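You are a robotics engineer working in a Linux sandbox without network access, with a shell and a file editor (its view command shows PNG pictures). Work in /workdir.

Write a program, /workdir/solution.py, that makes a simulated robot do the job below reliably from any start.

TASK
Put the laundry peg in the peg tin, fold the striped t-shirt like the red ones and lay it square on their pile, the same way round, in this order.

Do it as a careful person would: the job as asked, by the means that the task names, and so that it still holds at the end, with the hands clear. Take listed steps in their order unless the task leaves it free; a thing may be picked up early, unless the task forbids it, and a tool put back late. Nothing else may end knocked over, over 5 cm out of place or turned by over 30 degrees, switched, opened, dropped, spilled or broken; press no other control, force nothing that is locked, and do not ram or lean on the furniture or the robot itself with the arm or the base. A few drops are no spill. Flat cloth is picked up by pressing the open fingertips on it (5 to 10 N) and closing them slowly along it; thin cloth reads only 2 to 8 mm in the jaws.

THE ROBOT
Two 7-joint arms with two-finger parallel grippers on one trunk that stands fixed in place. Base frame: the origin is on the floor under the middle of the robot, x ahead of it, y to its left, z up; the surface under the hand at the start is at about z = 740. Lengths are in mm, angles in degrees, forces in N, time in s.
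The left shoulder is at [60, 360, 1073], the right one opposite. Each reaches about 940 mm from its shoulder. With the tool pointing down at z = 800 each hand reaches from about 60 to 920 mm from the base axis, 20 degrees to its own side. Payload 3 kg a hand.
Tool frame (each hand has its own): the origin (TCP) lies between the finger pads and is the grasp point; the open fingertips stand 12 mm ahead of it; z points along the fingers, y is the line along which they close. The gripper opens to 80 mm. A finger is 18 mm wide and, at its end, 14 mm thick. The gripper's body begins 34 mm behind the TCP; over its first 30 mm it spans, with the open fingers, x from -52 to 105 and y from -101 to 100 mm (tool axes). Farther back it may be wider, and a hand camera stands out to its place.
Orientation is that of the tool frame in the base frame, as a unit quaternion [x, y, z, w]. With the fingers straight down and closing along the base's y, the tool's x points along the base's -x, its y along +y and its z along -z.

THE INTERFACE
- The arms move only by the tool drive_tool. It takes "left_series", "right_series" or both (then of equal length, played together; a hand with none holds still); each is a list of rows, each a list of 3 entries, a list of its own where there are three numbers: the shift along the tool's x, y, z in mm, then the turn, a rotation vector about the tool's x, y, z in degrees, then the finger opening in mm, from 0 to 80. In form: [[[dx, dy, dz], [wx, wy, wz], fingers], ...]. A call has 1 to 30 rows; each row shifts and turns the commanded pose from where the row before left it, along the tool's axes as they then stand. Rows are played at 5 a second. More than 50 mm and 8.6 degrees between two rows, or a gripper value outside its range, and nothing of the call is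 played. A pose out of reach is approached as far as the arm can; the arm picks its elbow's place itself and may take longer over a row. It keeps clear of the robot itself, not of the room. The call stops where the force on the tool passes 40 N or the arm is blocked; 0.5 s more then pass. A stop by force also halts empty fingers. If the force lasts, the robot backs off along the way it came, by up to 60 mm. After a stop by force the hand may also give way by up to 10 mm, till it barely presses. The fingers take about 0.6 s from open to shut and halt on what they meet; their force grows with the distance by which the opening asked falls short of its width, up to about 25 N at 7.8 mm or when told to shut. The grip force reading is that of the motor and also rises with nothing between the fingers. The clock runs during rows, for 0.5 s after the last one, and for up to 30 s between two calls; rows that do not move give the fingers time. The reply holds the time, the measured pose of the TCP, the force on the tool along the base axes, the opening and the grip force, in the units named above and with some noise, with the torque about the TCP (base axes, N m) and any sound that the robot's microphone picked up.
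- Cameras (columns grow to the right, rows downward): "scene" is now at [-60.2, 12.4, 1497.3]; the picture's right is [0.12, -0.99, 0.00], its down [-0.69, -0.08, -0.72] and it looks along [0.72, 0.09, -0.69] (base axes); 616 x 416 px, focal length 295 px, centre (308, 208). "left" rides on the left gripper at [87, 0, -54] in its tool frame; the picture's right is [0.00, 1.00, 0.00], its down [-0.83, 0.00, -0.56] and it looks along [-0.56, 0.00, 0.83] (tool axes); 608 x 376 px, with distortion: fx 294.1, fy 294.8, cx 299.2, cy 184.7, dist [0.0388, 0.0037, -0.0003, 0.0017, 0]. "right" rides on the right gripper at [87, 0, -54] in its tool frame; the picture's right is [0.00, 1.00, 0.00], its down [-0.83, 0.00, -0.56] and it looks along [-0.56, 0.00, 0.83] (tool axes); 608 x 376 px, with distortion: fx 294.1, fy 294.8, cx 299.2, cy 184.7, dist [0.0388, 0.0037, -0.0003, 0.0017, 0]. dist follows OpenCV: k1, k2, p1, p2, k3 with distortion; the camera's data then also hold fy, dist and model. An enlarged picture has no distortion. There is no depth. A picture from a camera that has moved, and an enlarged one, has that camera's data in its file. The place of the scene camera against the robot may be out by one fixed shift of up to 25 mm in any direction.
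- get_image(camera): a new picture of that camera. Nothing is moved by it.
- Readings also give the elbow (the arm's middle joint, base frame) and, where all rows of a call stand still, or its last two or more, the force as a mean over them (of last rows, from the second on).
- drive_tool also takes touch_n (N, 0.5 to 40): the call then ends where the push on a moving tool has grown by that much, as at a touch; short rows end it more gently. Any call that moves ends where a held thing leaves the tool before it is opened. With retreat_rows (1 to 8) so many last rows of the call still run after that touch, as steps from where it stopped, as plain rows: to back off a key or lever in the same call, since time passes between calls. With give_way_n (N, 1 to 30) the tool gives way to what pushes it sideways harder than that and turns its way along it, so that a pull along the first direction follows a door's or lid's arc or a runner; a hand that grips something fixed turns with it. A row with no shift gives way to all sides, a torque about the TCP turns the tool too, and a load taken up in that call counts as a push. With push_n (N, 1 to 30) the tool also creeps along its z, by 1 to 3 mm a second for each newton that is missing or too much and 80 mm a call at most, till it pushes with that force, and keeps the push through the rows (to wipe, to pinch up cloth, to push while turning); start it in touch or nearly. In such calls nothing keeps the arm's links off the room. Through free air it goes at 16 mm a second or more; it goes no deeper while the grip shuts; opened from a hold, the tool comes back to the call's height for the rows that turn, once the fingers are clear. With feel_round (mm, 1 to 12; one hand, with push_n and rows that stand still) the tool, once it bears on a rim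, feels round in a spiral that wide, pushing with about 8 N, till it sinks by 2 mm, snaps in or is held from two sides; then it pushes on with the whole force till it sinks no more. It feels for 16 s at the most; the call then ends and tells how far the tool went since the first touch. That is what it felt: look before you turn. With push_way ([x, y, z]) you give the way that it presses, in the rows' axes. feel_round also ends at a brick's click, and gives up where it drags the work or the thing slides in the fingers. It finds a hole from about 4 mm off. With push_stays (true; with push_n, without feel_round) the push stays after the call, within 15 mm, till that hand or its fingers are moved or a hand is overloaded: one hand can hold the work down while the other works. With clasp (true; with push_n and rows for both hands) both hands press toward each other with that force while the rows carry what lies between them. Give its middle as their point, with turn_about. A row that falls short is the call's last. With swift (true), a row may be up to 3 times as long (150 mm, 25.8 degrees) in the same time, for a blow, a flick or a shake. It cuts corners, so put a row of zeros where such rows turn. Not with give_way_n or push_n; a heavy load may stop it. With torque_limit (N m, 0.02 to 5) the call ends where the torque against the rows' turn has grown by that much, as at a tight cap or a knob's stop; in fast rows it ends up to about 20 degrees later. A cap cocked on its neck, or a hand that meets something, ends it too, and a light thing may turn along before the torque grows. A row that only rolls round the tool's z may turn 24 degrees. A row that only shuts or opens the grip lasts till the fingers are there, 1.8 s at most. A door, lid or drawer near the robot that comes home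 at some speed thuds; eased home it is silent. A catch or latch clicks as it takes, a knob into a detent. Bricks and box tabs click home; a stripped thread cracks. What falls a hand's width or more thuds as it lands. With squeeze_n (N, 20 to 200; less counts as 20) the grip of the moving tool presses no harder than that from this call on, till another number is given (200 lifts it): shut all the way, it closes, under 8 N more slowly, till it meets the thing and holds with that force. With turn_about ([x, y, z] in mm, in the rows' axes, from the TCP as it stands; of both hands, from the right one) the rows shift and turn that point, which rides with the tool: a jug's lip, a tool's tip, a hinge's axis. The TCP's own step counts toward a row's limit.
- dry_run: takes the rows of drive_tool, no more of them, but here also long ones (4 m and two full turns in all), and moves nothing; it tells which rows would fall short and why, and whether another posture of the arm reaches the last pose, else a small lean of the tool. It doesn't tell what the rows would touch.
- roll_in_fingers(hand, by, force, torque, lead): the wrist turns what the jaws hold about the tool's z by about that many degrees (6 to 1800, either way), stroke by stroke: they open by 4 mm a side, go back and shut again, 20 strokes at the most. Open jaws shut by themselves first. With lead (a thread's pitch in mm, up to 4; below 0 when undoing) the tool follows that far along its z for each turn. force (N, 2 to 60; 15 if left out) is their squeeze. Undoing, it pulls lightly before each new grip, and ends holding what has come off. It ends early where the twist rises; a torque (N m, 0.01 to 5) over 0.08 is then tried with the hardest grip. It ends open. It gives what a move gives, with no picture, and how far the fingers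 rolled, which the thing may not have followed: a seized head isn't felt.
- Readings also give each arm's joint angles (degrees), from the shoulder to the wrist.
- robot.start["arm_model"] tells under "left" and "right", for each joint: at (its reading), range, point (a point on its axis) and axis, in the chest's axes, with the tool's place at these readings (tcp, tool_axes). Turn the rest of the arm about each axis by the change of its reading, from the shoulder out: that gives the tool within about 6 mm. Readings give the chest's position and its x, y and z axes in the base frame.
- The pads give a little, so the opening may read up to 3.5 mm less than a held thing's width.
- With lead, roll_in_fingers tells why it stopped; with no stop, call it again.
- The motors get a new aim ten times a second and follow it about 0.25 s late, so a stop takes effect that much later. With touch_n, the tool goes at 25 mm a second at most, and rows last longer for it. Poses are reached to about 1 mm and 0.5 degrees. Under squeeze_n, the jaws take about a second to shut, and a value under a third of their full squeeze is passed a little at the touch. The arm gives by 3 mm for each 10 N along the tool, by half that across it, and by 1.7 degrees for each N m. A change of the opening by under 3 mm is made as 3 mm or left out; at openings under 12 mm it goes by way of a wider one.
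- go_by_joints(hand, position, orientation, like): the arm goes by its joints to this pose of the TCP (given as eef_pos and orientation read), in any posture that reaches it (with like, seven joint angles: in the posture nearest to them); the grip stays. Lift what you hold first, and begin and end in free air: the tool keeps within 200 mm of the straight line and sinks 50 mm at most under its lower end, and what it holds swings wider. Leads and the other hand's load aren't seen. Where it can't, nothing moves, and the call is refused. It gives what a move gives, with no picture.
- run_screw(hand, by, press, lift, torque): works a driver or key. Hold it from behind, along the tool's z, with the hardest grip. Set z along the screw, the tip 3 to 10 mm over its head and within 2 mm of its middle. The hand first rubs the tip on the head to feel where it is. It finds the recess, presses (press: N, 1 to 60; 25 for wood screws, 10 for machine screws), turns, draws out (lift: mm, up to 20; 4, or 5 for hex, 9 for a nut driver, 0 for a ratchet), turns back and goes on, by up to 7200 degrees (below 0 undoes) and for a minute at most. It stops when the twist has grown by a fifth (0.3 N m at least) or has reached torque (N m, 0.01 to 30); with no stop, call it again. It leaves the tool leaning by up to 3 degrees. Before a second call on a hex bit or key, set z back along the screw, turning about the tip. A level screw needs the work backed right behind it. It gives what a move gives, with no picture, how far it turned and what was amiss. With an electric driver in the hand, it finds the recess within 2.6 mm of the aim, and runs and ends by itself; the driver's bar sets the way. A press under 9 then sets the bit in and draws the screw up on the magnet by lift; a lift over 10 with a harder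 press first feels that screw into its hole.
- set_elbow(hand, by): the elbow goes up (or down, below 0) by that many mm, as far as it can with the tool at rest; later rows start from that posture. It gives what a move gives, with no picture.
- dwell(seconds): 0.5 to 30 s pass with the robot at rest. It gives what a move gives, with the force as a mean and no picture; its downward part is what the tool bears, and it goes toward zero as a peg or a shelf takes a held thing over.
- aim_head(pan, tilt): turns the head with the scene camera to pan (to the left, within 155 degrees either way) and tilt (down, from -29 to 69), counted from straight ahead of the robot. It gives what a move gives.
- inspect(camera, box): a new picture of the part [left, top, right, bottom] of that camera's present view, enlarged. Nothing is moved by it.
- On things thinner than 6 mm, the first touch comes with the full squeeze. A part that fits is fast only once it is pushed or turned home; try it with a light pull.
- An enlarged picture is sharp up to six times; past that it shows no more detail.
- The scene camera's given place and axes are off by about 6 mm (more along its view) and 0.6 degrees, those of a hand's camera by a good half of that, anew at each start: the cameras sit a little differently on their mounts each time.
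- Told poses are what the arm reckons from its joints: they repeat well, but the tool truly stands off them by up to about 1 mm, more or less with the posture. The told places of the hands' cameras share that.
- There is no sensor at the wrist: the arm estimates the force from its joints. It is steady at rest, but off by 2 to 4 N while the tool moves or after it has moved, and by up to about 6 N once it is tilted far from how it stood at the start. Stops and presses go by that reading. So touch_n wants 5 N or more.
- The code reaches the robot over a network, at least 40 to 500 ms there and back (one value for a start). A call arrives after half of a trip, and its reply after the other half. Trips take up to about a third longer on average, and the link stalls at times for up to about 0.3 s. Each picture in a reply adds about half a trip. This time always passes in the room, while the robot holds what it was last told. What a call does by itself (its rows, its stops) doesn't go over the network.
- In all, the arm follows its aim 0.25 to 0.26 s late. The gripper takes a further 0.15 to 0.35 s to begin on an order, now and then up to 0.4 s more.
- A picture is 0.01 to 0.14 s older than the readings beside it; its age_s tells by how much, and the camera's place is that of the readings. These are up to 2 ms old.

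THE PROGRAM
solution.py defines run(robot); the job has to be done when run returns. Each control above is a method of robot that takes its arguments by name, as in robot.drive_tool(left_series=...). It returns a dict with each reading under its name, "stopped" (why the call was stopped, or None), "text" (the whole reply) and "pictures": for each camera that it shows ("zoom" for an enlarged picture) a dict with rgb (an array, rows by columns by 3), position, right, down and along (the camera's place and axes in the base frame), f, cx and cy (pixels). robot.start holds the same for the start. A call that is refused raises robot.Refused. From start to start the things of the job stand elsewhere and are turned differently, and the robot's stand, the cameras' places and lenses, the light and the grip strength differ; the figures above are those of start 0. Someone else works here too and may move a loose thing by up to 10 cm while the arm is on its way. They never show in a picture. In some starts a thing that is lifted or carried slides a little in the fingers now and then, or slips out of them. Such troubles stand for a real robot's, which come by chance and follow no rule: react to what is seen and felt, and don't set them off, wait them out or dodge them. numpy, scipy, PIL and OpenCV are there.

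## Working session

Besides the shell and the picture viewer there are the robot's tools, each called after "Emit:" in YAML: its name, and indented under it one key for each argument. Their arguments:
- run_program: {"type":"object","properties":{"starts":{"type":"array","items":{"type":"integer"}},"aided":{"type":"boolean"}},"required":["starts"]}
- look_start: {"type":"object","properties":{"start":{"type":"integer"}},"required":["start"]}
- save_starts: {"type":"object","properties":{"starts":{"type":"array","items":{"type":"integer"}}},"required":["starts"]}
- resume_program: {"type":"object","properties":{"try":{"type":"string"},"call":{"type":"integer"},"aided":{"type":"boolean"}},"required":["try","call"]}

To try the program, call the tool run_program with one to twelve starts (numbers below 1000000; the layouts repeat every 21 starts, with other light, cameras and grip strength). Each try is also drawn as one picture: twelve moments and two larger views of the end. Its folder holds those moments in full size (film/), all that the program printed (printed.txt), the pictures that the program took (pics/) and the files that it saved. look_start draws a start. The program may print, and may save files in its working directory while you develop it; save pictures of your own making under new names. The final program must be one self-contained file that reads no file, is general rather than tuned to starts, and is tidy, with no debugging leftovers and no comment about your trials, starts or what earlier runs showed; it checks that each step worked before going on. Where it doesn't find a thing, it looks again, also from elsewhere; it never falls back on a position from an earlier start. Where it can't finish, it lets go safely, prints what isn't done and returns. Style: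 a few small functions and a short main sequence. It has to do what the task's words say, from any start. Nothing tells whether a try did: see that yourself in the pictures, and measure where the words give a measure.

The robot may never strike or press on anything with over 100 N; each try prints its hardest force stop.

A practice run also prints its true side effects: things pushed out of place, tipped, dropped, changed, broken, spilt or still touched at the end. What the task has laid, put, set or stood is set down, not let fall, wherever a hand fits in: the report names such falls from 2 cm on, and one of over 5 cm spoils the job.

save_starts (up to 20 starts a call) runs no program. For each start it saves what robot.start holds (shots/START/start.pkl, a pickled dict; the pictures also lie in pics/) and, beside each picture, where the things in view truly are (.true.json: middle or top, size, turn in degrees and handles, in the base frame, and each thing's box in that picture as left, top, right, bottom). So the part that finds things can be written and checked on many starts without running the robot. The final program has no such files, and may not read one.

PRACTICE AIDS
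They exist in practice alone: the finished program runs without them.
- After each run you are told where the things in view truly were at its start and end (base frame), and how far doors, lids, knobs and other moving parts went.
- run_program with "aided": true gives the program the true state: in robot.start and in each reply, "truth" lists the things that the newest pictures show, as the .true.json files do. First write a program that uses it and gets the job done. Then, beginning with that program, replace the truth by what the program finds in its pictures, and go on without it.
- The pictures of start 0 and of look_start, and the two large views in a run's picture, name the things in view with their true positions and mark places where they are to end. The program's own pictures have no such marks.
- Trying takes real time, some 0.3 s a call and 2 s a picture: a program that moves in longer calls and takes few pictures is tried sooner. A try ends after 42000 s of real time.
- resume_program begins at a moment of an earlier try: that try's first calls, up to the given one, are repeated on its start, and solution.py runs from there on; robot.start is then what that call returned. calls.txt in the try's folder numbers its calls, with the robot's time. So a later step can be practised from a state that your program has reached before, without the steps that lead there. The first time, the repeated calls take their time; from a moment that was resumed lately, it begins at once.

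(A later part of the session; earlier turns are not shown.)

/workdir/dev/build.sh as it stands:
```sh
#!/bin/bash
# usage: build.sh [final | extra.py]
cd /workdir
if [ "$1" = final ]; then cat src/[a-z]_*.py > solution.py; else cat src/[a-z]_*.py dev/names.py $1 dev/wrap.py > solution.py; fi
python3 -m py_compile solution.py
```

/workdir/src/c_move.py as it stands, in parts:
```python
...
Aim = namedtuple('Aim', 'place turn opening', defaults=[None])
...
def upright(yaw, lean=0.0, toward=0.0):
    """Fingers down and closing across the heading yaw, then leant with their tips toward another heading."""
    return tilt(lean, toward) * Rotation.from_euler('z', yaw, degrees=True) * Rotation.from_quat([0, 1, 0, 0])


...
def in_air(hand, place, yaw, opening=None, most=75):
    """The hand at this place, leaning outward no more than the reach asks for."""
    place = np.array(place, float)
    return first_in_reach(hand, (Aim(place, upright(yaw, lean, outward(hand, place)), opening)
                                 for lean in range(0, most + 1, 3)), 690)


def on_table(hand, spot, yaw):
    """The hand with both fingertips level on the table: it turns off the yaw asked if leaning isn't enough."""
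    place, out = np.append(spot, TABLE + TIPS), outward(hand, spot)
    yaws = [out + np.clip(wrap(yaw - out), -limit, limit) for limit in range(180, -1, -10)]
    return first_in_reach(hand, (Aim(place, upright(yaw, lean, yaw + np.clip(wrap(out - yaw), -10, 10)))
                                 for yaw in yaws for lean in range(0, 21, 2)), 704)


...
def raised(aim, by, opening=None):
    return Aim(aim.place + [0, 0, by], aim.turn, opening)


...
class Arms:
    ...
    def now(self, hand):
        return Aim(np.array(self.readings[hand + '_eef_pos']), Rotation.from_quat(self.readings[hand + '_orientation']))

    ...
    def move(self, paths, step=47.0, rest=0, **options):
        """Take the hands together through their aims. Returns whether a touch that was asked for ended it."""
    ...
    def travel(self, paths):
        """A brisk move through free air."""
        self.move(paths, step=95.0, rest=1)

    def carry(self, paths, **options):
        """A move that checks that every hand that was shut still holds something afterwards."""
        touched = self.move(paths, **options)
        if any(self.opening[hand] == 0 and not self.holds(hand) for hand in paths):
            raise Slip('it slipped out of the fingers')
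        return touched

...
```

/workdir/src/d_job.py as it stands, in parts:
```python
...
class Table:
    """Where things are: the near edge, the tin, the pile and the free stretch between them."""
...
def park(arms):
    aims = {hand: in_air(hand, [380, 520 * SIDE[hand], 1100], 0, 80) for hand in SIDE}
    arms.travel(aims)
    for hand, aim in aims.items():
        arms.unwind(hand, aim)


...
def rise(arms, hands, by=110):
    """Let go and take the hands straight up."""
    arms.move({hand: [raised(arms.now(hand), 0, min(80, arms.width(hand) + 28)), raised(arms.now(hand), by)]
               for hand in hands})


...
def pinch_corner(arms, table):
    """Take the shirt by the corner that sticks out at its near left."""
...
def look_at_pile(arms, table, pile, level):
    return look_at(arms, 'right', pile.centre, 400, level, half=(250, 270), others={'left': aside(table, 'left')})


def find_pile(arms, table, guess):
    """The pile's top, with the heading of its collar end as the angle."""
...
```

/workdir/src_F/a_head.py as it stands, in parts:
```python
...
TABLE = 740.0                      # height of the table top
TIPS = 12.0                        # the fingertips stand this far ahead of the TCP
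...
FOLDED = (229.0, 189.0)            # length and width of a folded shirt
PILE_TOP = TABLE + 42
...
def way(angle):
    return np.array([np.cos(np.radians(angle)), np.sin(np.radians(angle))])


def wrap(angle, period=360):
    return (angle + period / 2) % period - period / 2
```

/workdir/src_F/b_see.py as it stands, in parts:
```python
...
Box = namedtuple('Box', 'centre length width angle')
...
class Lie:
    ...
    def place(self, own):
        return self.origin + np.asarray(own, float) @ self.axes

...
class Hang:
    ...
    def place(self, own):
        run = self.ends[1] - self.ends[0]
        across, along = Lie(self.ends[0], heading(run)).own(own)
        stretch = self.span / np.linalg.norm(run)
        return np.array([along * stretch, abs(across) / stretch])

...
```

View /workdir/pics/m1.png

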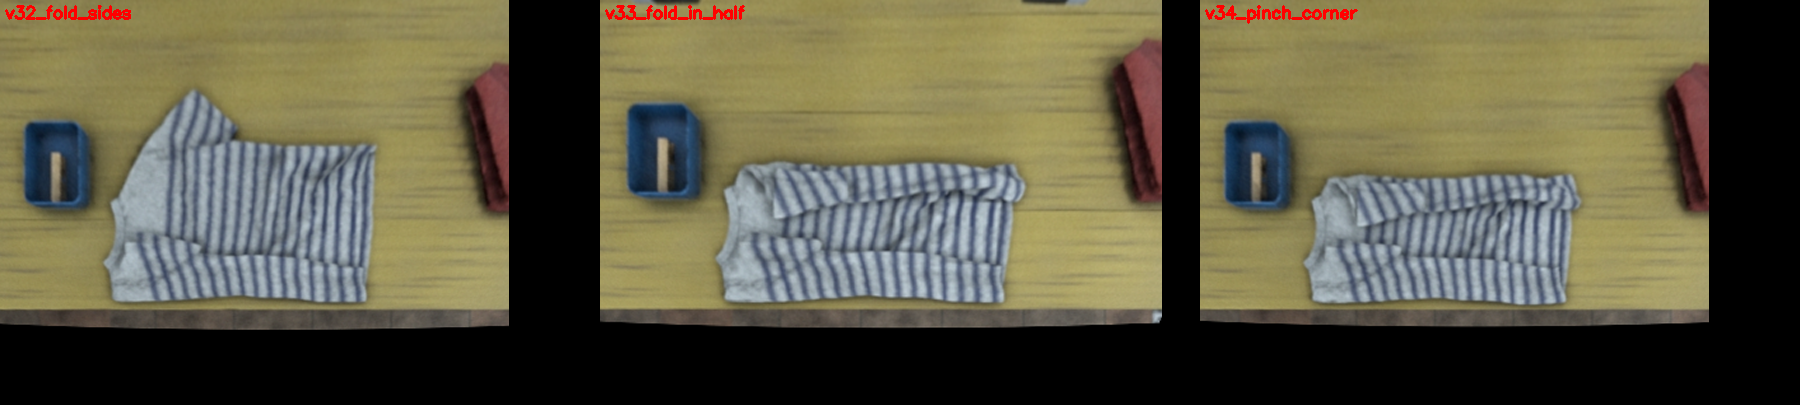

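```bash
cd /workdir; python - <<'E'
import pickle,cv2,numpy as np
d='runs/010_start0/'
p,a,k,t=pickle.load(open(d+'v25_lay_on_pile.pkl','rb'))
print([x for x in t if 'striped' in x['name']])
im=p['rgb'][60:260,200:400,::-1]
im=cv2.resize(im,(800,800),interpolation=cv2.INTER_CUBIC)
pk=cv2.imread(d+'v24z_peek113.png'); pk=cv2.resize(pk,None,fx=800/pk.shape[0],fy=800/pk.shape[0])
cv2.imwrite('pics/m1.png',np.hstack([im,pk]))
E
ls runs/010_start0/film
```

```text
[{'name': 'striped t-shirt', 'centre': [773.0, -327.0, 797.0], 'corners': [[811.0, -457.0, 771.0], [889.0, -370.0, 815.0], [807.0, -215.0, 788.0], [631.0, -293.0, 796.0]], 'top_z': 824.0, 'own_corners': [[820.0, -278.0, 790.0], [829.0, -303.0, 783.0], [798.0, -334.0, 783.0], [787.0, -247.0, 804.0]], 'lies_open': 0.27, 'neck': [861.0, -332.0, 816.0]}]
00_0s.png
01_18s.png
02_36s.png
03_48s.png
04_73s.png
05_93s.png
06_115s.png
07_139s.png
08_171s.png
09_195s.png
10_232s.png
11_272s.png
```

View /workdir/pics/m1.png

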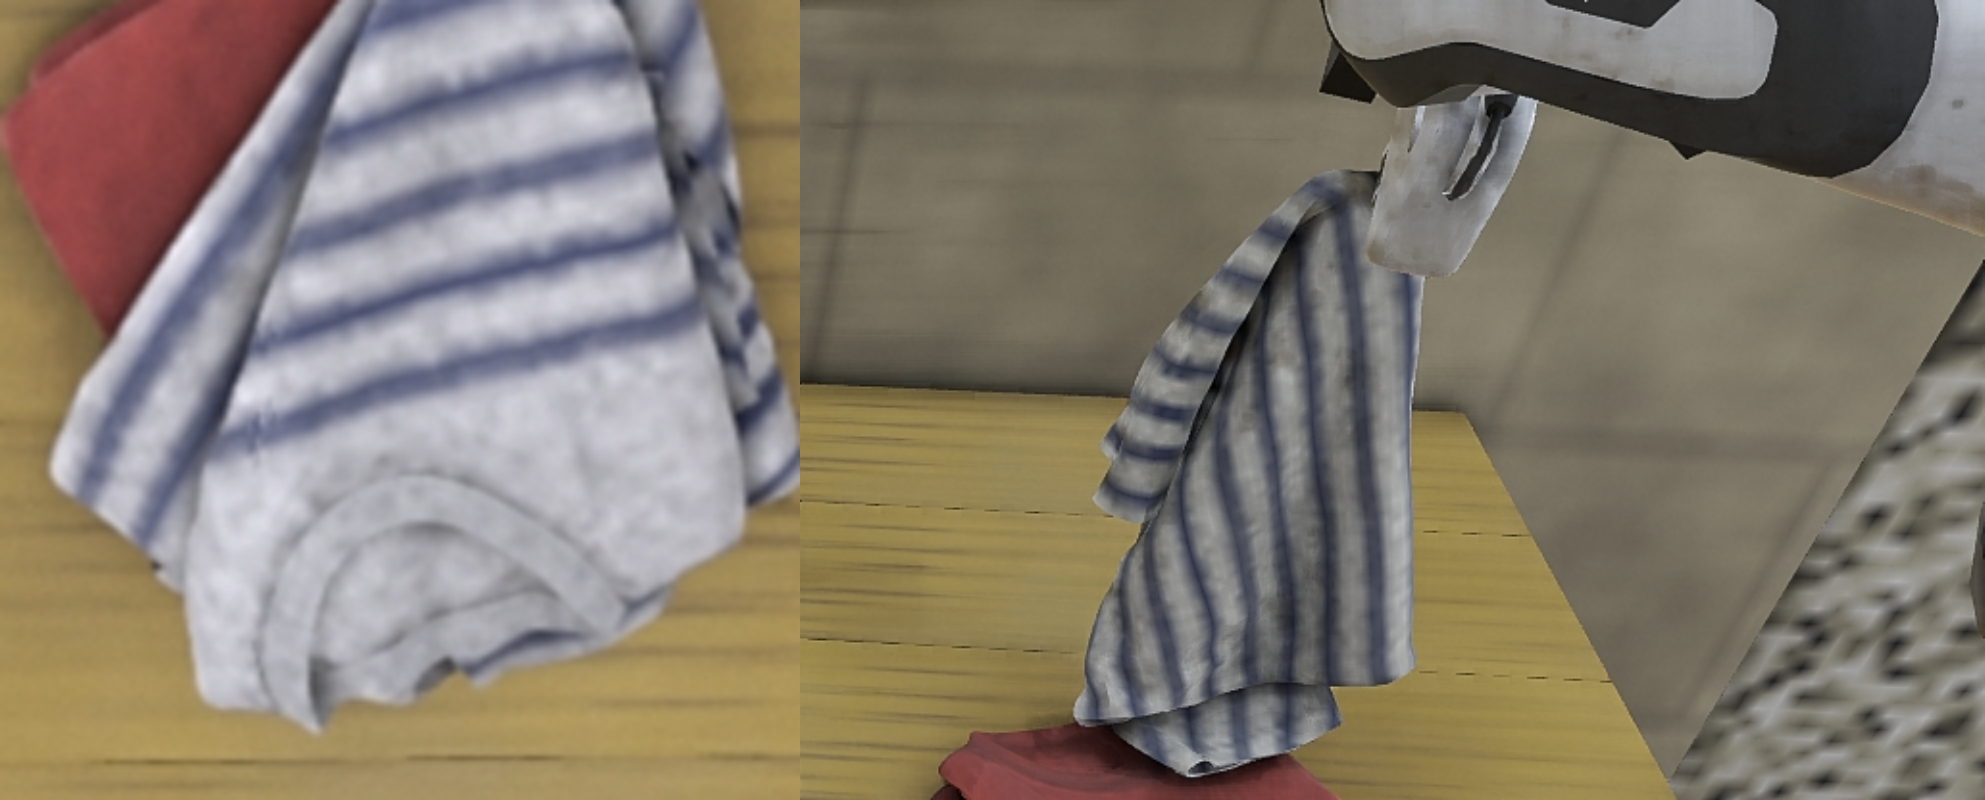

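View /workdir/runs/010_start0/film.png

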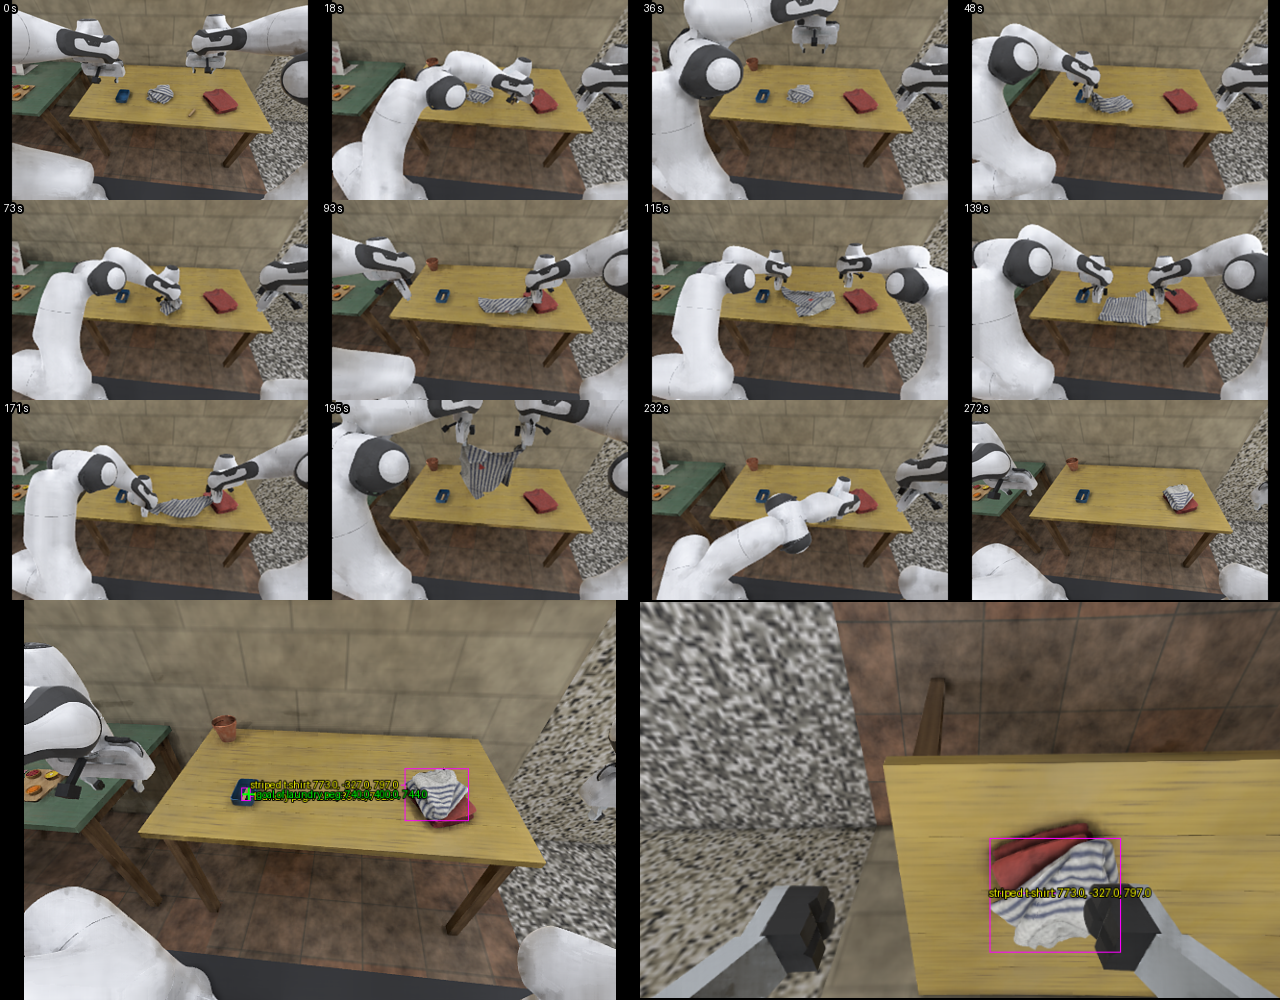

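```bash
cd /workdir; for n in 0 1 3 8 9 10 14 15; do d=runs/018_start$n; echo == $d; grep -E '^ *(#|>|!)' $d/log.txt | sed -n '/slide_pile/,$p' | grep -vE 'find_pile|^ *> (find|look)' | sed -E 's/ r[0-9]+//; s/L\[[^R]*//' | cut -c1-210 | head -22; cat $d/printed.txt | head -5; done
```

```text
== runs/018_start0
> slide_pile . ([753.2, -341.2],222.71,181.57,26.57) ([636.0, -220.0],229.00,189.00,12)
  #26 t37.1 swift R[754,-342,800] F[0,1,1] w79.9 g0 q[10,47,-10,91,10,43,-31] 
  #27 t38.8 push_n R[753,-342,791] F[-2,2,5] w79.9 g0 q[10,48,-10,91,11,43,-31] 
  #28 t42.1 push_n R[636,-220,789] F[3,-1,7] w79.9 g0 q[26,34,-11,117,13,30,-7] 
  #29 t43.7 R[636,-219,895] F[0,-1,2] w79.9 g0 q[28,22,-14,118,8,41,-4] 
  #30 t45.3 swift R[626,-220,1070] F[1,1,3] w79.9 g0 q[28,14,-16,99,6,79,10] 
> push_pile . ([653.5, -245.9],219.25,192.57,14.04) -90 128.78 8.27
  #32 t48.8 swift R[621,-114,785] F[1,-2,1] w79.9 g0 q[44,45,-13,100,-35,56,-46] 
  #33 t52.1 R[652,-267,763] F[1,6,8] w79.6 g0 q[37,43,-22,112,-47,36,-51] 
  #34 t54.2 swift R[638,-237,907] F[-1,2,0] w79.9 g0 q[17,20,-5,118,3,42,-80] 
> push_pile . ([693.6, -368.2],219.25,192.57,22.30) 0 65.40 4.26
  #35 t58.1 swift R[552,-427,786] F[2,1,-1] w79.9 g0 q[-48,40,24,146,-32,-32,-203] 
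  #36 t60.7 R[638,-399,763] F[-1,-1,8] w79.9 g0 q[-40,48,24,130,-36,-25,-198] 
  #37 t63.8 swift R[608,-413,908] F[-1,0,2] w79.9 g0 q[-13,14,7,127,-3,40,-93] 
  #38 t66.1 swift R[741,-342,1071] F[0,0,1] w79.9 g0 q[2,33,-1,69,1,89,1] 
> slide_pile . ([734.0, -331.8],219.13,180.67,26.57) ([636.0, -220.0],229.00,189.00,12)
  #40 t68.3 swift R[735,-332,800] F[1,1,2] w79.9 g0 q[0,43,2,96,-3,40,-23] 
  #41 t70.1 push_n R[734,-332,789] F[0,1,6] w79.9 g0 q[0,44,2,96,-3,39,-23] 
  #42 t73.8 push_n R[639,-221,788] F[4,-3,12] w79.6 g0 q[13,34,0,116,0,29,2] 
  #43 t75.4 R[637,-220,892] F[-1,1,-1] w79.9 g0 q[13,22,1,118,0,41,2] 
  #44 t76.9 swift R[625,-220,1070] F[-2,1,0] w79.9 g0 q[13,12,0,100,2,78,12] 
> push_pile . ([637.1, -224.6],219.37,181.68,11.77) -90 155.03 9.78
home [ 753. -341.  223.  182.   27.] [([763, -341], 26), ([760, -341], 23)]
8 14 near [ 636. -220.] [ 653. -246.  219.  193.   14.] [([660, -241], 13), ([675, -254], 12)]
   back [ 734. -332.  219.  181.   27.] [([742, -332], 25), ([745, -338], 24)]
12 10 near [ 636. -220.] [ 637. -225.  219.  182.   12.] [([646, -225], 11), ([650, -223], 9)]
stopped in row 3 (right hand): the force on the tool passed 
== runs/018_start1
> slide_pile . ([823.4, -434.9],222.96,180.87,11.77) ([636.0, -220.0],229.00,189.00,12)
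  #40 t55.0 swift R[823,-436,800] F[0,-1,1] w80.0 g0 q[-8,61,4,64,-4,56,-15] 
  #41 t56.8 push_n R[823,-436,791] F[-1,0,4] w80.0 g0 q[-8,62,4,64,-4,55,-16] 
  #42 t61.7 push_n R[635,-222,789] F[2,-2,8] w80.0 g0 q[8,34,5,117,-6,29,6] 
  #43 t63.1 R[635,-221,896] F[-1,-1,1] w80.0 g0 q[7,21,7,118,-4,41,4] 
  #44 t64.4 swift R[626,-220,1070] F[-1,-1,2] w80.0 g0 q[7,13,7,100,1,78,13] 
> push_pile . ([650.7, -234.8],220.70,182.01,12.09) -90 231.29 -0.21
  #46 t67.9 swift R[623,-104,785] F[-1,-2,0] w80.0 g0 q[28,46,6,95,-46,66,-38] 
  #47 t71.8 R[678,-353,763] F[0,0,5] w80.0 g0 q[12,43,-5,106,-58,44,-46] 
  #48 t73.9 swift R[670,-322,908] F[-1,-1,0] w80.0 g0 q[-8,23,12,113,-7,45,-82] 
> push_pile . ([698.8, -461.0],220.70,182.01,11.88) 0 127.32 -0.12
  #49 t77.2 swift R[547,-492,786] F[-1,1,1] w80.0 g0 q[-56,41,28,147,-21,-33,-209] 
  #50 t80.5 R[696,-461,765] F[-7,-2,14] w80.0 g0 q[-34,50,18,119,-27,-23,-190] 
  #51 t83.5 swift R[666,-468,905] F[-1,0,1] w80.0 g0 q[-1,24,-9,112,6,45,-104] 
  #52 t85.6 swift R[774,-434,1078] F[0,-2,2] w80.0 g0 q[7,39,-21,62,12,87,-12] 
> slide_pile . ([804.6, -425.8],223.67,180.76,12.01) ([636.0, -220.0],229.00,189.00,12)
  #54 t87.6 swift R[806,-426,800] F[0,-1,2] w80.0 g0 q[6,58,-16,72,17,53,-25] 
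  #55 t89.3 push_n R[805,-426,790] F[-2,-2,7] w80.0 g0 q[6,58,-15,72,17,52,-25] 
  #56 t95.4 push_n R[637,-222,788] F[2,-6,10] w79.5 g0 q[28,35,-14,116,16,30,-9] 
  #57 t96.9 R[635,-220,893] F[-1,0,1] w80.0 g0 q[31,22,-18,118,10,41,-5] 
  #58 t98.2 swift R[625,-220,1070] F[-1,-1,3] w80.0 g0 q[31,14,-20,100,7,79,9] 
> push_pile . ([639.3, -222.9],220.50,181.64,10.84) -90 244.75 0.59
home [ 823. -435.  223.  181.   12.] [([835, -435], 12), ([834, -426], 10)]
8 14 near [ 636. -220.] [ 651. -235.  221.  182.   12.] [([662, -236], 13), ([662, -228], 10)]
   back [ 805. -426.  224.  181.   12.] [([816, -426], 12), ([816, -421], 9)]
12 10 near [ 636. -220.] [ 639. -223.  221.  182.   11.] [([650, -224], 12), ([651, -221], 9)]
   back [ 790. -446.  202.  180.   -7.] [([790, -446], -8), ([787, -453], -9)]
== runs/018_start3
> slide_pile . ([857.9, -389.1],221.20,178.85,-27.65) ([636.0, -220.0],229.00,189.00,12)
  #26 t35.1 swift R[858,-390,801] F[0,0,1] w80.0 g0 q[8,66,-17,57,18,53,19] 
  #27 t36.8 push_n R[859,-390,791] F[0,0,3] w80.0 g0 q[8,68,-17,55,17,53,20] 
  #28 t41.6 push_n R[640,-221,788] F[3,-3,8] w79.5 g0 q[22,35,-8,116,10,29,-5] 
  #29 t43.1 R[638,-220,892] F[1,0,-1] w80.0 g0 q[24,22,-11,118,6,40,-2] 
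  #30 t44.5 swift R[625,-220,1071] F[1,-1,0] w80.0 g0 q[24,13,-12,100,5,79,10] 
> push_pile . ([660.1, -217.0],228.87,180.45,0.80) -90 105.41 -9.31
  #32 t47.8 swift R[659,-84,784] F[1,-1,0] w80.0 g0 q[40,56,-9,77,-27,73,-43] 
  #33 t50.3 R[671,-211,765] F[1,7,13] w80.0 g0 q[33,53,-13,88,-26,65,-42] 
  #34 t52.3 swift R[674,-184,905] F[0,0,-2] w80.0 g0 q[15,27,2,106,-1,47,-73] 
> push_pile . ([653.0, -322.2],228.87,180.45,-8.52) 0 215.48 -19.13
  #35 t56.3 swift R[502,-301,784] F[3,-1,0] w80.0 g0 q[5,20,2,143,-153,25,-13] 
  #36 t58.4 R[577,-302,764] F[2,-1,1] w80.0 g0 q[6,30,0,129,-146,21,-18] stopped in row 8 (right hand): the force on the tool passed its limit at 40 N (the readings are from after the stop); the commanded pose 
  !  push_pile stopped in row 8 (right hand): the force on the tool passed its limit at 40 N (the readings are from after the stop); the commanded pose is now the measured one
#37 t59.8 R[576,-302,873] F[3,-2,-1] w80.0 g0 q[10,14,-8,134,-130,11,-36] 
  #38 t62.7 swift R[789,-389,1082] F[0,-1,-1] w80.0 g0 q[5,38,-11,61,7,84,-5] 
home [ 858. -389.  221.  179.  -28.] [([869, -389], -28), ([868, -380], -31)]
8 14 near [ 636. -220.] [ 660. -217.  229.  180.    1.] [([661, -216], 3), ([693, -221], -4)]
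stopped in row 8 (right hand): the force on the tool passed 
Traceback (most recent call last):
  File "solution.py", line 1143, in run
== runs/018_start8
> slide_pile . ([766.7, -615.0],221.21,181.97,33.25) ([636.0, -293.2],229.00,189.00,12)
  #40 t50.1 swift R[767,-616,800] F[1,0,0] w79.9 g0 q[-21,57,2,71,-2,52,-52] 
  #41 t51.7 push_n R[767,-616,789] F[-1,0,4] w79.9 g0 q[-21,58,2,70,-2,52,-52] 
  #42 t57.2 push_n R[636,-295,788] F[1,-5,7] w79.7 g0 q[7,32,0,120,0,28,-6] 
  #43 t58.6 R[636,-293,895] F[-1,-1,0] w79.9 g0 q[7,19,0,121,0,40,-5] 
  #44 t59.9 swift R[626,-294,1070] F[-1,-1,0] w79.9 g0 q[8,11,-1,103,1,78,6] 
> push_pile . ([640.3, -307.1],221.05,181.14,12.53) -90 332.29 20.66
  #46 t63.0 swift R[610,-177,785] F[0,0,1] w79.9 g0 q[27,39,0,108,-48,56,-39] 
  #47 t65.0 R[626,-251,762] F[-1,2,2] w79.9 g0 q[23,40,-4,112,-55,48,-40] stopped in row 8 (right hand): the force on the tool passed its limit at 40 N (the readings are from after the stop); the commanded pose
  !  push_pile stopped in row 8 (right hand): the force on the tool passed its limit at 40 N (the readings are from after the stop); the commanded pose is now the measured one
#48 t66.3 R[625,-252,872] F[-1,2,1] w79.9 g0 q[22,25,-2,117,-51,54,-49] 
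  #49 t68.7 swift R[719,-615,1079] F[-2,-1,1] w79.9 g0 q[-11,35,-14,67,6,84,-24] 
home [ 767. -615.  221.  182.   33.] [([774, -601], 34), ([769, -603], 31)]
8 14 near [ 636.   -293.25] [ 640. -307.  221.  181.   13.] [([649, -296], 13), ([648, -296], 12)]
stopped in row 8 (right hand): the force on the tool passed 
Traceback (most recent call last):
  File "solution.py", line 1143, in run
== runs/018_start9
> slide_pile . ([755.8, -489.4],223.06,180.08,21.25) ([636.0, -220.0],229.00,189.00,12)
  #40 t57.5 swift R[757,-492,800] F[-1,1,0] w79.9 g0 q[-14,49,4,87,-5,45,-29] 
  #41 t59.3 push_n R[757,-492,788] F[-2,0,4] w79.9 g0 q[-14,50,4,86,-5,44,-29] 
  #42 t64.4 push_n R[638,-221,787] F[1,-3,8] w79.4 g0 q[10,34,4,117,-5,29,5] 
  #43 t66.0 R[636,-219,894] F[-1,-1,-1] w79.9 g0 q[9,21,5,118,-3,40,4] 
  #44 t67.3 swift R[625,-218,1070] F[0,0,-1] w79.9 g0 q[9,13,5,100,1,78,13] 
> push_pile . ([640.8, -225.3],221.49,180.70,12.53) -90 288.54 7.73
  #46 t70.9 swift R[612,-95,785] F[-1,0,0] w79.9 g0 q[30,45,5,97,-45,65,-38] 
  #47 t75.2 R[686,-397,765] F[-2,4,6] w79.9 g0 q[11,42,-10,109,-66,35,-48] 
  #48 t77.4 swift R[673,-370,906] F[-1,0,0] w79.9 g0 q[-10,24,10,112,-6,45,-87] 
> push_pile . ([722.3, -502.1],221.49,180.70,20.26) 0 35.86 0.99
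  #49 t80.8 swift R[579,-556,786] F[-3,1,-1] w79.9 g0 q[-72,49,33,129,-66,-15,-186] 
  #50 t82.3 R[586,-554,765] F[-4,1,0] w79.9 g0 q[-63,50,24,127,-60,-22,-188] stopped in row 4 (right hand): the force on the tool passed its limit at 40 N (the readings are from after the stop); the commanded p
  !  push_pile stopped in row 4 (right hand): the force on the tool passed its limit at 40 N (the readings are from after the stop); the commanded pose is now the measured one
#51 t84.1 R[586,-554,875] F[-3,2,-2] w79.9 g0 q[-92,47,56,134,-68,-1,-184] 
  #52 t86.0 swift R[611,-542,904] F[-2,0,-2] w79.9 g0 q[-107,99,86,127,-89,55,-209] 
> slide_pile . ([702.4, -506.1],220.33,176.49,8.13) ([636.0, -220.0],229.00,189.00,12)
  #54 t87.4 swift R[610,-540,905] F[-2,0,-1] w79.9 g0 q[-107,98,86,127,-89,55,-208] 
  #55 t89.2 push_n R[622,-532,887] F[-2,1,0] w79.9 g0 q[-105,99,84,125,-91,53,-208] 
  #56 t90.1 push_n R[623,-527,886] F[-2,0,-1] w79.9 g0 q[-104,99,83,125,-91,53,-209] 
  #57 t91.1 push_n R[623,-527,886] F[-2,0,-1] w79.9 g0 q[-104,99,83,125,-91,53,-209] 
  #58 t92.7 R[623,-526,996] F[-2,1,-1] w79.9 g0 q[-104,86,93,126,-75,53,-209] 
home [ 756. -489.  223.  180.   21.] [([759, -486], 21), ([756, -482], 18)]
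8 14 near [ 636. -220.] [ 641. -225.  221.  181.   13.] [([643, -223], 13), ([642, -215], 10)]
stopped in row 4 (right hand): the force on the tool passed 
   back [ 702. -506.  220.  176.    8.] [([715, -505], 7), ([711, -503], 4)]
Traceback (most recent call last):
== runs/018_start10
> slide_pile . ([837.4, -391.1],226.46,182.54,-2.34) ([636.0, -220.0],229.00,189.00,12)
  #26 t31.1 swift R[838,-392,801] F[-1,0,0] w80.0 g0 q[6,65,-16,57,16,60,-6] 
  #27 t32.6 push_n R[838,-391,789] F[-1,-1,4] w80.0 g0 q[6,66,-15,56,16,59,-6] 
  #28 t37.0 push_n R[638,-220,787] F[3,-2,8] w80.0 g0 q[26,35,-12,116,14,30,-7] 
  #29 t38.4 R[637,-220,893] F[0,-1,-2] w80.0 g0 q[28,22,-15,118,8,41,-4] 
  #30 t39.5 swift R[626,-219,1071] F[1,0,-1] w80.0 g0 q[28,13,-17,100,6,79,10] 
> push_pile . ([648.5, -224.3],219.65,182.78,11.31) -90 171.32 -6.92
  #32 t42.6 swift R[621,-94,784] F[-1,-1,0] w80.0 g0 q[45,47,-13,95,-31,60,-46] 
  #33 t45.4 R[652,-222,763] F[0,0,1] w80.0 g0 q[37,47,-17,101,-34,52,-47] stopped in row 12 (right hand): the force on the tool passed its limit at 40 N (the readings are from after the stop); the commanded pos
  !  push_pile stopped in row 12 (right hand): the force on the tool passed its limit at 40 N (the readings are from after the stop); the commanded pose is now the measured one
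#34 t46.8 R[652,-221,874] F[-1,-3,0] w80.0 g0 q[38,34,-17,105,-34,60,-52] 
  #35 t48.9 swift R[768,-392,1083] F[0,1,-2] w80.0 g0 q[14,34,-24,70,13,81,-8] 
home [ 837. -391.  226.  183.   -2.] [([842, -395], -2), ([841, -394], -5)]
8 14 near [ 636. -220.] [ 648. -224.  220.  183.   11.] [([650, -226], 11), ([661, -224], 8)]
stopped in row 12 (right hand): the force on the tool passed
Traceback (most recent call last):
  File "solution.py", line 1143, in run
== runs/018_start14
> slide_pile . ([759.3, -380.8],224.20,181.68,1.15) ([636.0, -220.0],229.00,189.00,12)
  #26 t37.1 swift R[759,-381,800] F[0,-1,1] w79.9 g0 q[14,49,-19,89,20,45,-15] 
  #27 t38.9 push_n R[759,-380,790] F[-1,-2,4] w79.9 g0 q[14,50,-19,88,21,45,-15] 
  #28 t42.6 push_n R[638,-221,788] F[4,-4,7] w79.7 g0 q[30,35,-16,116,18,30,-10] 
  #29 t44.2 R[637,-219,894] F[-2,-1,-1] w79.9 g0 q[33,22,-20,118,11,41,-5] 
  #30 t45.5 swift R[626,-221,1071] F[-1,0,0] w79.9 g0 q[33,14,-22,100,8,79,9] 
> push_pile . ([656.4, -238.0],219.82,190.06,9.27) -90 147.77 -5.12
  #32 t49.1 swift R[635,-107,784] F[-3,1,0] w79.9 g0 q[47,49,-17,93,-26,60,-48] 
  #33 t52.4 R[665,-275,764] F[-1,5,7] w79.9 g0 q[38,48,-23,102,-29,48,-52] 
  #34 t54.7 swift R[663,-244,907] F[-1,-3,0] w79.9 g0 q[20,23,-10,113,6,44,-83] 
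> push_pile . ([673.7, -384.8],219.82,190.06,4.15) 0 85.70 -3.00
  #35 t59.6 swift R[521,-396,785] F[-3,-1,1] w79.9 g0 q[-74,43,54,140,-160,23,-64] 
  #36 t61.6 R[569,-391,761] F[-1,0,-2] w79.9 g0 q[-65,49,49,131,-157,24,-66] stopped in row 7 (right hand): the force on the tool passed its limit at 40 N (the readings are from after the stop); the commanded p
  !  push_pile stopped in row 7 (right hand): the force on the tool passed its limit at 40 N (the readings are from after the stop); the commanded pose is now the measured one
#37 t63.1 R[568,-391,871] F[-1,-1,-4] w79.9 g0 q[-70,29,57,135,-145,11,-64] 
  #38 t64.8 swift R[628,-386,936] F[-1,-2,-3] w79.9 g0 q[-46,36,38,100,-163,-33,-95] 
> slide_pile . ([688.6, -373.5],219.44,183.05,3.18) ([636.0, -220.0],229.00,189.00,12)
  #40 t66.2 swift R[628,-386,935] F[-2,-2,-2] w79.9 g0 q[-46,36,38,100,-164,-32,-96] 
  #41 t67.9 push_n R[634,-381,924] F[-1,-3,-1] w79.9 g0 q[-44,37,37,100,-164,-32,-96] 
  #42 t68.9 push_n R[634,-372,921] F[-2,-2,-1] w79.9 g0 q[-42,38,36,98,-165,-33,-99] 
  #43 t70.0 R[634,-372,921] F[-2,-2,-1] w79.9 g0 q[-42,38,36,98,-165,-33,-99] 
  #44 t71.0 swift R[633,-370,922] F[0,-3,-3] w79.9 g0 q[-42,38,36,99,-165,-32,-100] 
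home [ 759. -381.  224.  182.    1.] [([768, -380], 1), ([766, -377], -2)]
8 14 near [ 636. -220.] [ 656. -238.  220.  190.    9.] [([662, -233], 9), ([675, -240], 6)]
stopped in row 7 (right hand): the force on the tool passed 
   back [ 689. -374.  219.  183.    3.] [([693, -377], 2), ([697, -375], 0)]
12 10 near [ 636. -220.] [ 688. -374.  219.  183.    3.] [([693, -377], 2), ([697, -375], 0)]
== runs/018_start15
> slide_pile . ([793.3, -439.6],223.80,181.51,12.01) ([636.0, -220.0],229.00,189.00,12)
  #40 t58.7 swift R[793,-440,800] F[-1,0,0] w79.6 g0 q[-10,54,4,77,-4,50,-16] 
  #41 t60.4 push_n R[794,-441,790] F[-2,1,3] w79.8 g0 q[-9,55,4,76,-4,49,-16] 
  #42 t65.1 push_n R[637,-220,788] F[2,-3,9] w79.6 g0 q[8,34,6,117,-6,30,6] 
  #43 t66.5 R[636,-220,894] F[-1,0,0] w79.6 g0 q[6,21,7,118,-4,41,4] 
  #44 t67.9 swift R[625,-218,1071] F[-1,1,-1] w79.6 g0 q[7,13,7,100,1,78,14] 
> push_pile . ([644.6, -235.7],218.99,210.15,10.89) -90 230.04 0.77
  #46 t71.4 swift R[618,-106,784] F[-2,1,-1] w79.6 g0 q[28,46,6,96,-46,66,-38] 
  #47 t74.2 R[647,-247,763] F[-1,1,-2] w79.6 g0 q[20,43,0,106,-53,53,-40] stopped in row 11 (right hand): the force on the tool passed its limit at 40 N (the readings are from after the stop); the commanded pos
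  !  push_pile stopped in row 11 (right hand): the force on the tool passed its limit at 40 N (the readings are from after the stop); the commanded pose is now the measured one
#48 t75.7 R[647,-246,873] F[-2,0,-1] w79.6 g0 q[19,29,2,110,-49,59,-48] 
  #49 t78.2 swift R[764,-440,1075] F[-1,0,0] w79.6 g0 q[-3,38,-6,61,3,89,-8] 
home [ 793. -440.  224.  182.   12.] [([798, -439], 12), ([797, -430], 9)]
8 14 near [ 636. -220.] [ 645. -236.  219.  210.   11.] [([644, -225], 12), ([668, -250], 9)]
stopped in row 11 (right hand): the force on the tool passed
Traceback (most recent call last):
  File "solution.py", line 1143, in run
```

```bash
cd /workdir; cat dev/names.py; cat dev/e9.py; cat > dev/e10.py <<'E'
import os
LIMIT = 200
RESHUT = False
_N = int(os.getcwd().split('start')[-1].split('_')[0]) if 'start' in os.getcwd() else 0

def reds():
    return [(np.round(t['centre'][:2]).astype(int).tolist(), int(wrap(t['yaw'] + 90, 180))) for t in _S['truth'] if 'red' in t['name']]
def cloth():
    return [(t['centre'], t['neck'], t['own_corners']) for t in _S['truth'] if 'striped' in t['name']]

def slide_pile(arms, pile, to, top=PILE_TOP, force=14, step=14):
    hand, yaw = 'right', wrap(pile.angle, 180)
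    start = on_table(hand, pile.centre, yaw)
    end = on_table(hand, to.centre, yaw + wrap(to.angle - pile.angle))
    arms.travel({hand: [raised(start, top - TABLE + z, 80) for z in (100, 30, 4)]})
    for _ in range(4):
        arms.move({hand: [arms.now(hand)] * 5}, push_n=force)
        if arms.readings[hand + '_contact_force'][2] > 0.5 * force:
            break
    arms.move({hand: raised(end, arms.now(hand).place[2] - end.place[2])}, step=step, push_n=force)
    rise(arms, [hand])

def push_pile(arms, pile, side, distance, turn, up0):
    def aim(share, back, up=0):
        centre = pile.centre + share * distance * way(pile.angle + side + share * turn / 2)
        toward = pile.angle + side + share * turn
        spot = centre - (FOLDED[int(side != 0)] / 2 + 9 + back) * way(toward)
        return Aim(np.append(spot, TABLE + TIPS + up0 + up), upright(toward), 80)
    arms.travel({'right': [aim(0, 25, 120), aim(0, 25, 25)]})
    arms.move({'right': [aim(0, 20)] + [aim(share, 0) for share in np.linspace(0, 1, 4)]}, step=16)
    arms.travel({'right': [aim(1, 20), aim(1, 25, 120)]})
    return pile._replace(centre=pile.centre + distance * way(pile.angle + side + turn / 2), angle=pile.angle + turn)

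def push_pile_to(arms, pile, to, up0):
    turn, share = wrap(to.angle - pile.angle), 0.5
    for _ in range(6):
        ways = way(pile.angle + np.array([share * turn / 2 - 90, (1 + share) * turn / 2]))
        across, ahead = np.linalg.solve(ways, to.centre - pile.centre)
        share = abs(across) / (abs(across) + max(ahead, 0) + 1)
    if across > 12:
        pile = push_pile(arms, pile, -90, across, share * turn, up0)
    if ahead > 12:
        push_pile(arms, pile, 0, ahead, (1 - share) * turn, up0)

def dev_run(robot):
    arms = Arms(robot)
    table = Table(arms)
    home = find_pile(arms, table, table.pile)
    print('home', np.round(np.hstack(home)), reds())
    near = Box(np.array([636.0, -240.0]), *FOLDED, 10)
    if _N in (0, 1, 9, 10, 14, 15, 16):
        force = {0: 12, 1: 16, 9: 22, 10: 12, 14: 16, 15: 22, 16: 28}[_N]
        hand, tip = pinch_corner(arms, table)
        if hand == 'left':
            arms.carry({hand: [in_air(hand, p, -60) for p in (np.append(tip, 900), [620, 0, 900], [600, -20, 790])]})
            rise(arms, [hand])
            hand, tip = pinch_corner(arms, table)
        arms.carry({hand: [in_air(hand, p, 30) for p in (np.append(tip, 900), [680, -50, 1300], np.append(home.centre + [20, 50], 1300))]}, step=70)
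        arms.carry({hand: [in_air(hand, np.append(home.centre + d, z), 30) for d, z in (([20, 50], 1290), ([-40, -50], 1130), ([40, 40], 990), ([-60, -30], 840))]})
        rise(arms, [hand])
        look_at_pile(arms, table, home, PILE_TOP)
        print('covered', reds(), cloth())
        slide_pile(arms, home, near, PILE_TOP + 25, force)
        look_at_pile(arms, table, near, PILE_TOP)
        print(force, 'near', near.centre - home.centre, reds(), cloth())
        slide_pile(arms, near, home, PILE_TOP + 25, force)
        look_at_pile(arms, table, home, PILE_TOP)
        print(force, 'back', reds(), cloth())
    else:
        for force, up0 in ((16, 14), (22, 8)):
            slide_pile(arms, find_pile(arms, table, home), near, force=force)
            pile = find_pile(arms, table, near)
            print(force, 'near', np.round(np.hstack(pile)), reds())
            push_pile_to(arms, pile, home, up0)
            find_pile(arms, table, home)
            print('  back', up0, reds())
    park(arms)
E
dev/build.sh dev/e10.py
```

```text
TRACE_STEPS = '''put_peg_in_tin seek_peg pick_peg set_peg_down peg_in_tin bring_peg_to_tin move_shirt_off pinch_corner take_far_corner hang_taut regrip lay_across fold_side pinch_far_side fold_sides fold_in_half find_pile lay_on_pile let_go lift_folded lay_folded find_laid pinch_right_end draw_corner'''
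TRACE_VALUES = '''find_peg find_box find_edge fit_far_half outline_of next_grip sleeve_hand near_fold overhang stray_corner'''

import os
_N = int(os.getcwd().split('start')[-1].split('_')[0]) if 'start' in os.getcwd() else 0
def both(arms):
    return [(np.round(t['centre'][:2]).astype(int).tolist(), round(wrap(t['yaw'] + 90))) for t in _S['truth'] or [] if t['name'].startswith('folded')]
def dev_run(robot):
    arms = Arms(robot)
    table = Table(arms); put_peg_in_tin(arms, table); table.middle = table.free_middle()
    home = find_pile(arms, table, table.pile); print('home', np.round(np.hstack(home)), both(arms)); pile = home
    for force, step in ((8, 14), (12, 10), (6, 25)):
        near = Box(np.array([636., min(-220, table.middle - 170)]), *FOLDED, 12)
        try: slide_pile(arms, pile, near, force=force, step=step)
        except Trouble as t: print(str(t)[:60]); rise(arms, ['right'])
        pile = find_pile(arms, table, near); print(force, step, 'near', near.centre, np.round(np.hstack(pile)), both(arms))
        try: push_pile_to(arms, pile, home)
        except Trouble as t: print(str(t)[:60]); rise(arms, ['right'])
        pile = find_pile(arms, table, home); print('   back', np.round(np.hstack(pile)), both(arms))
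```

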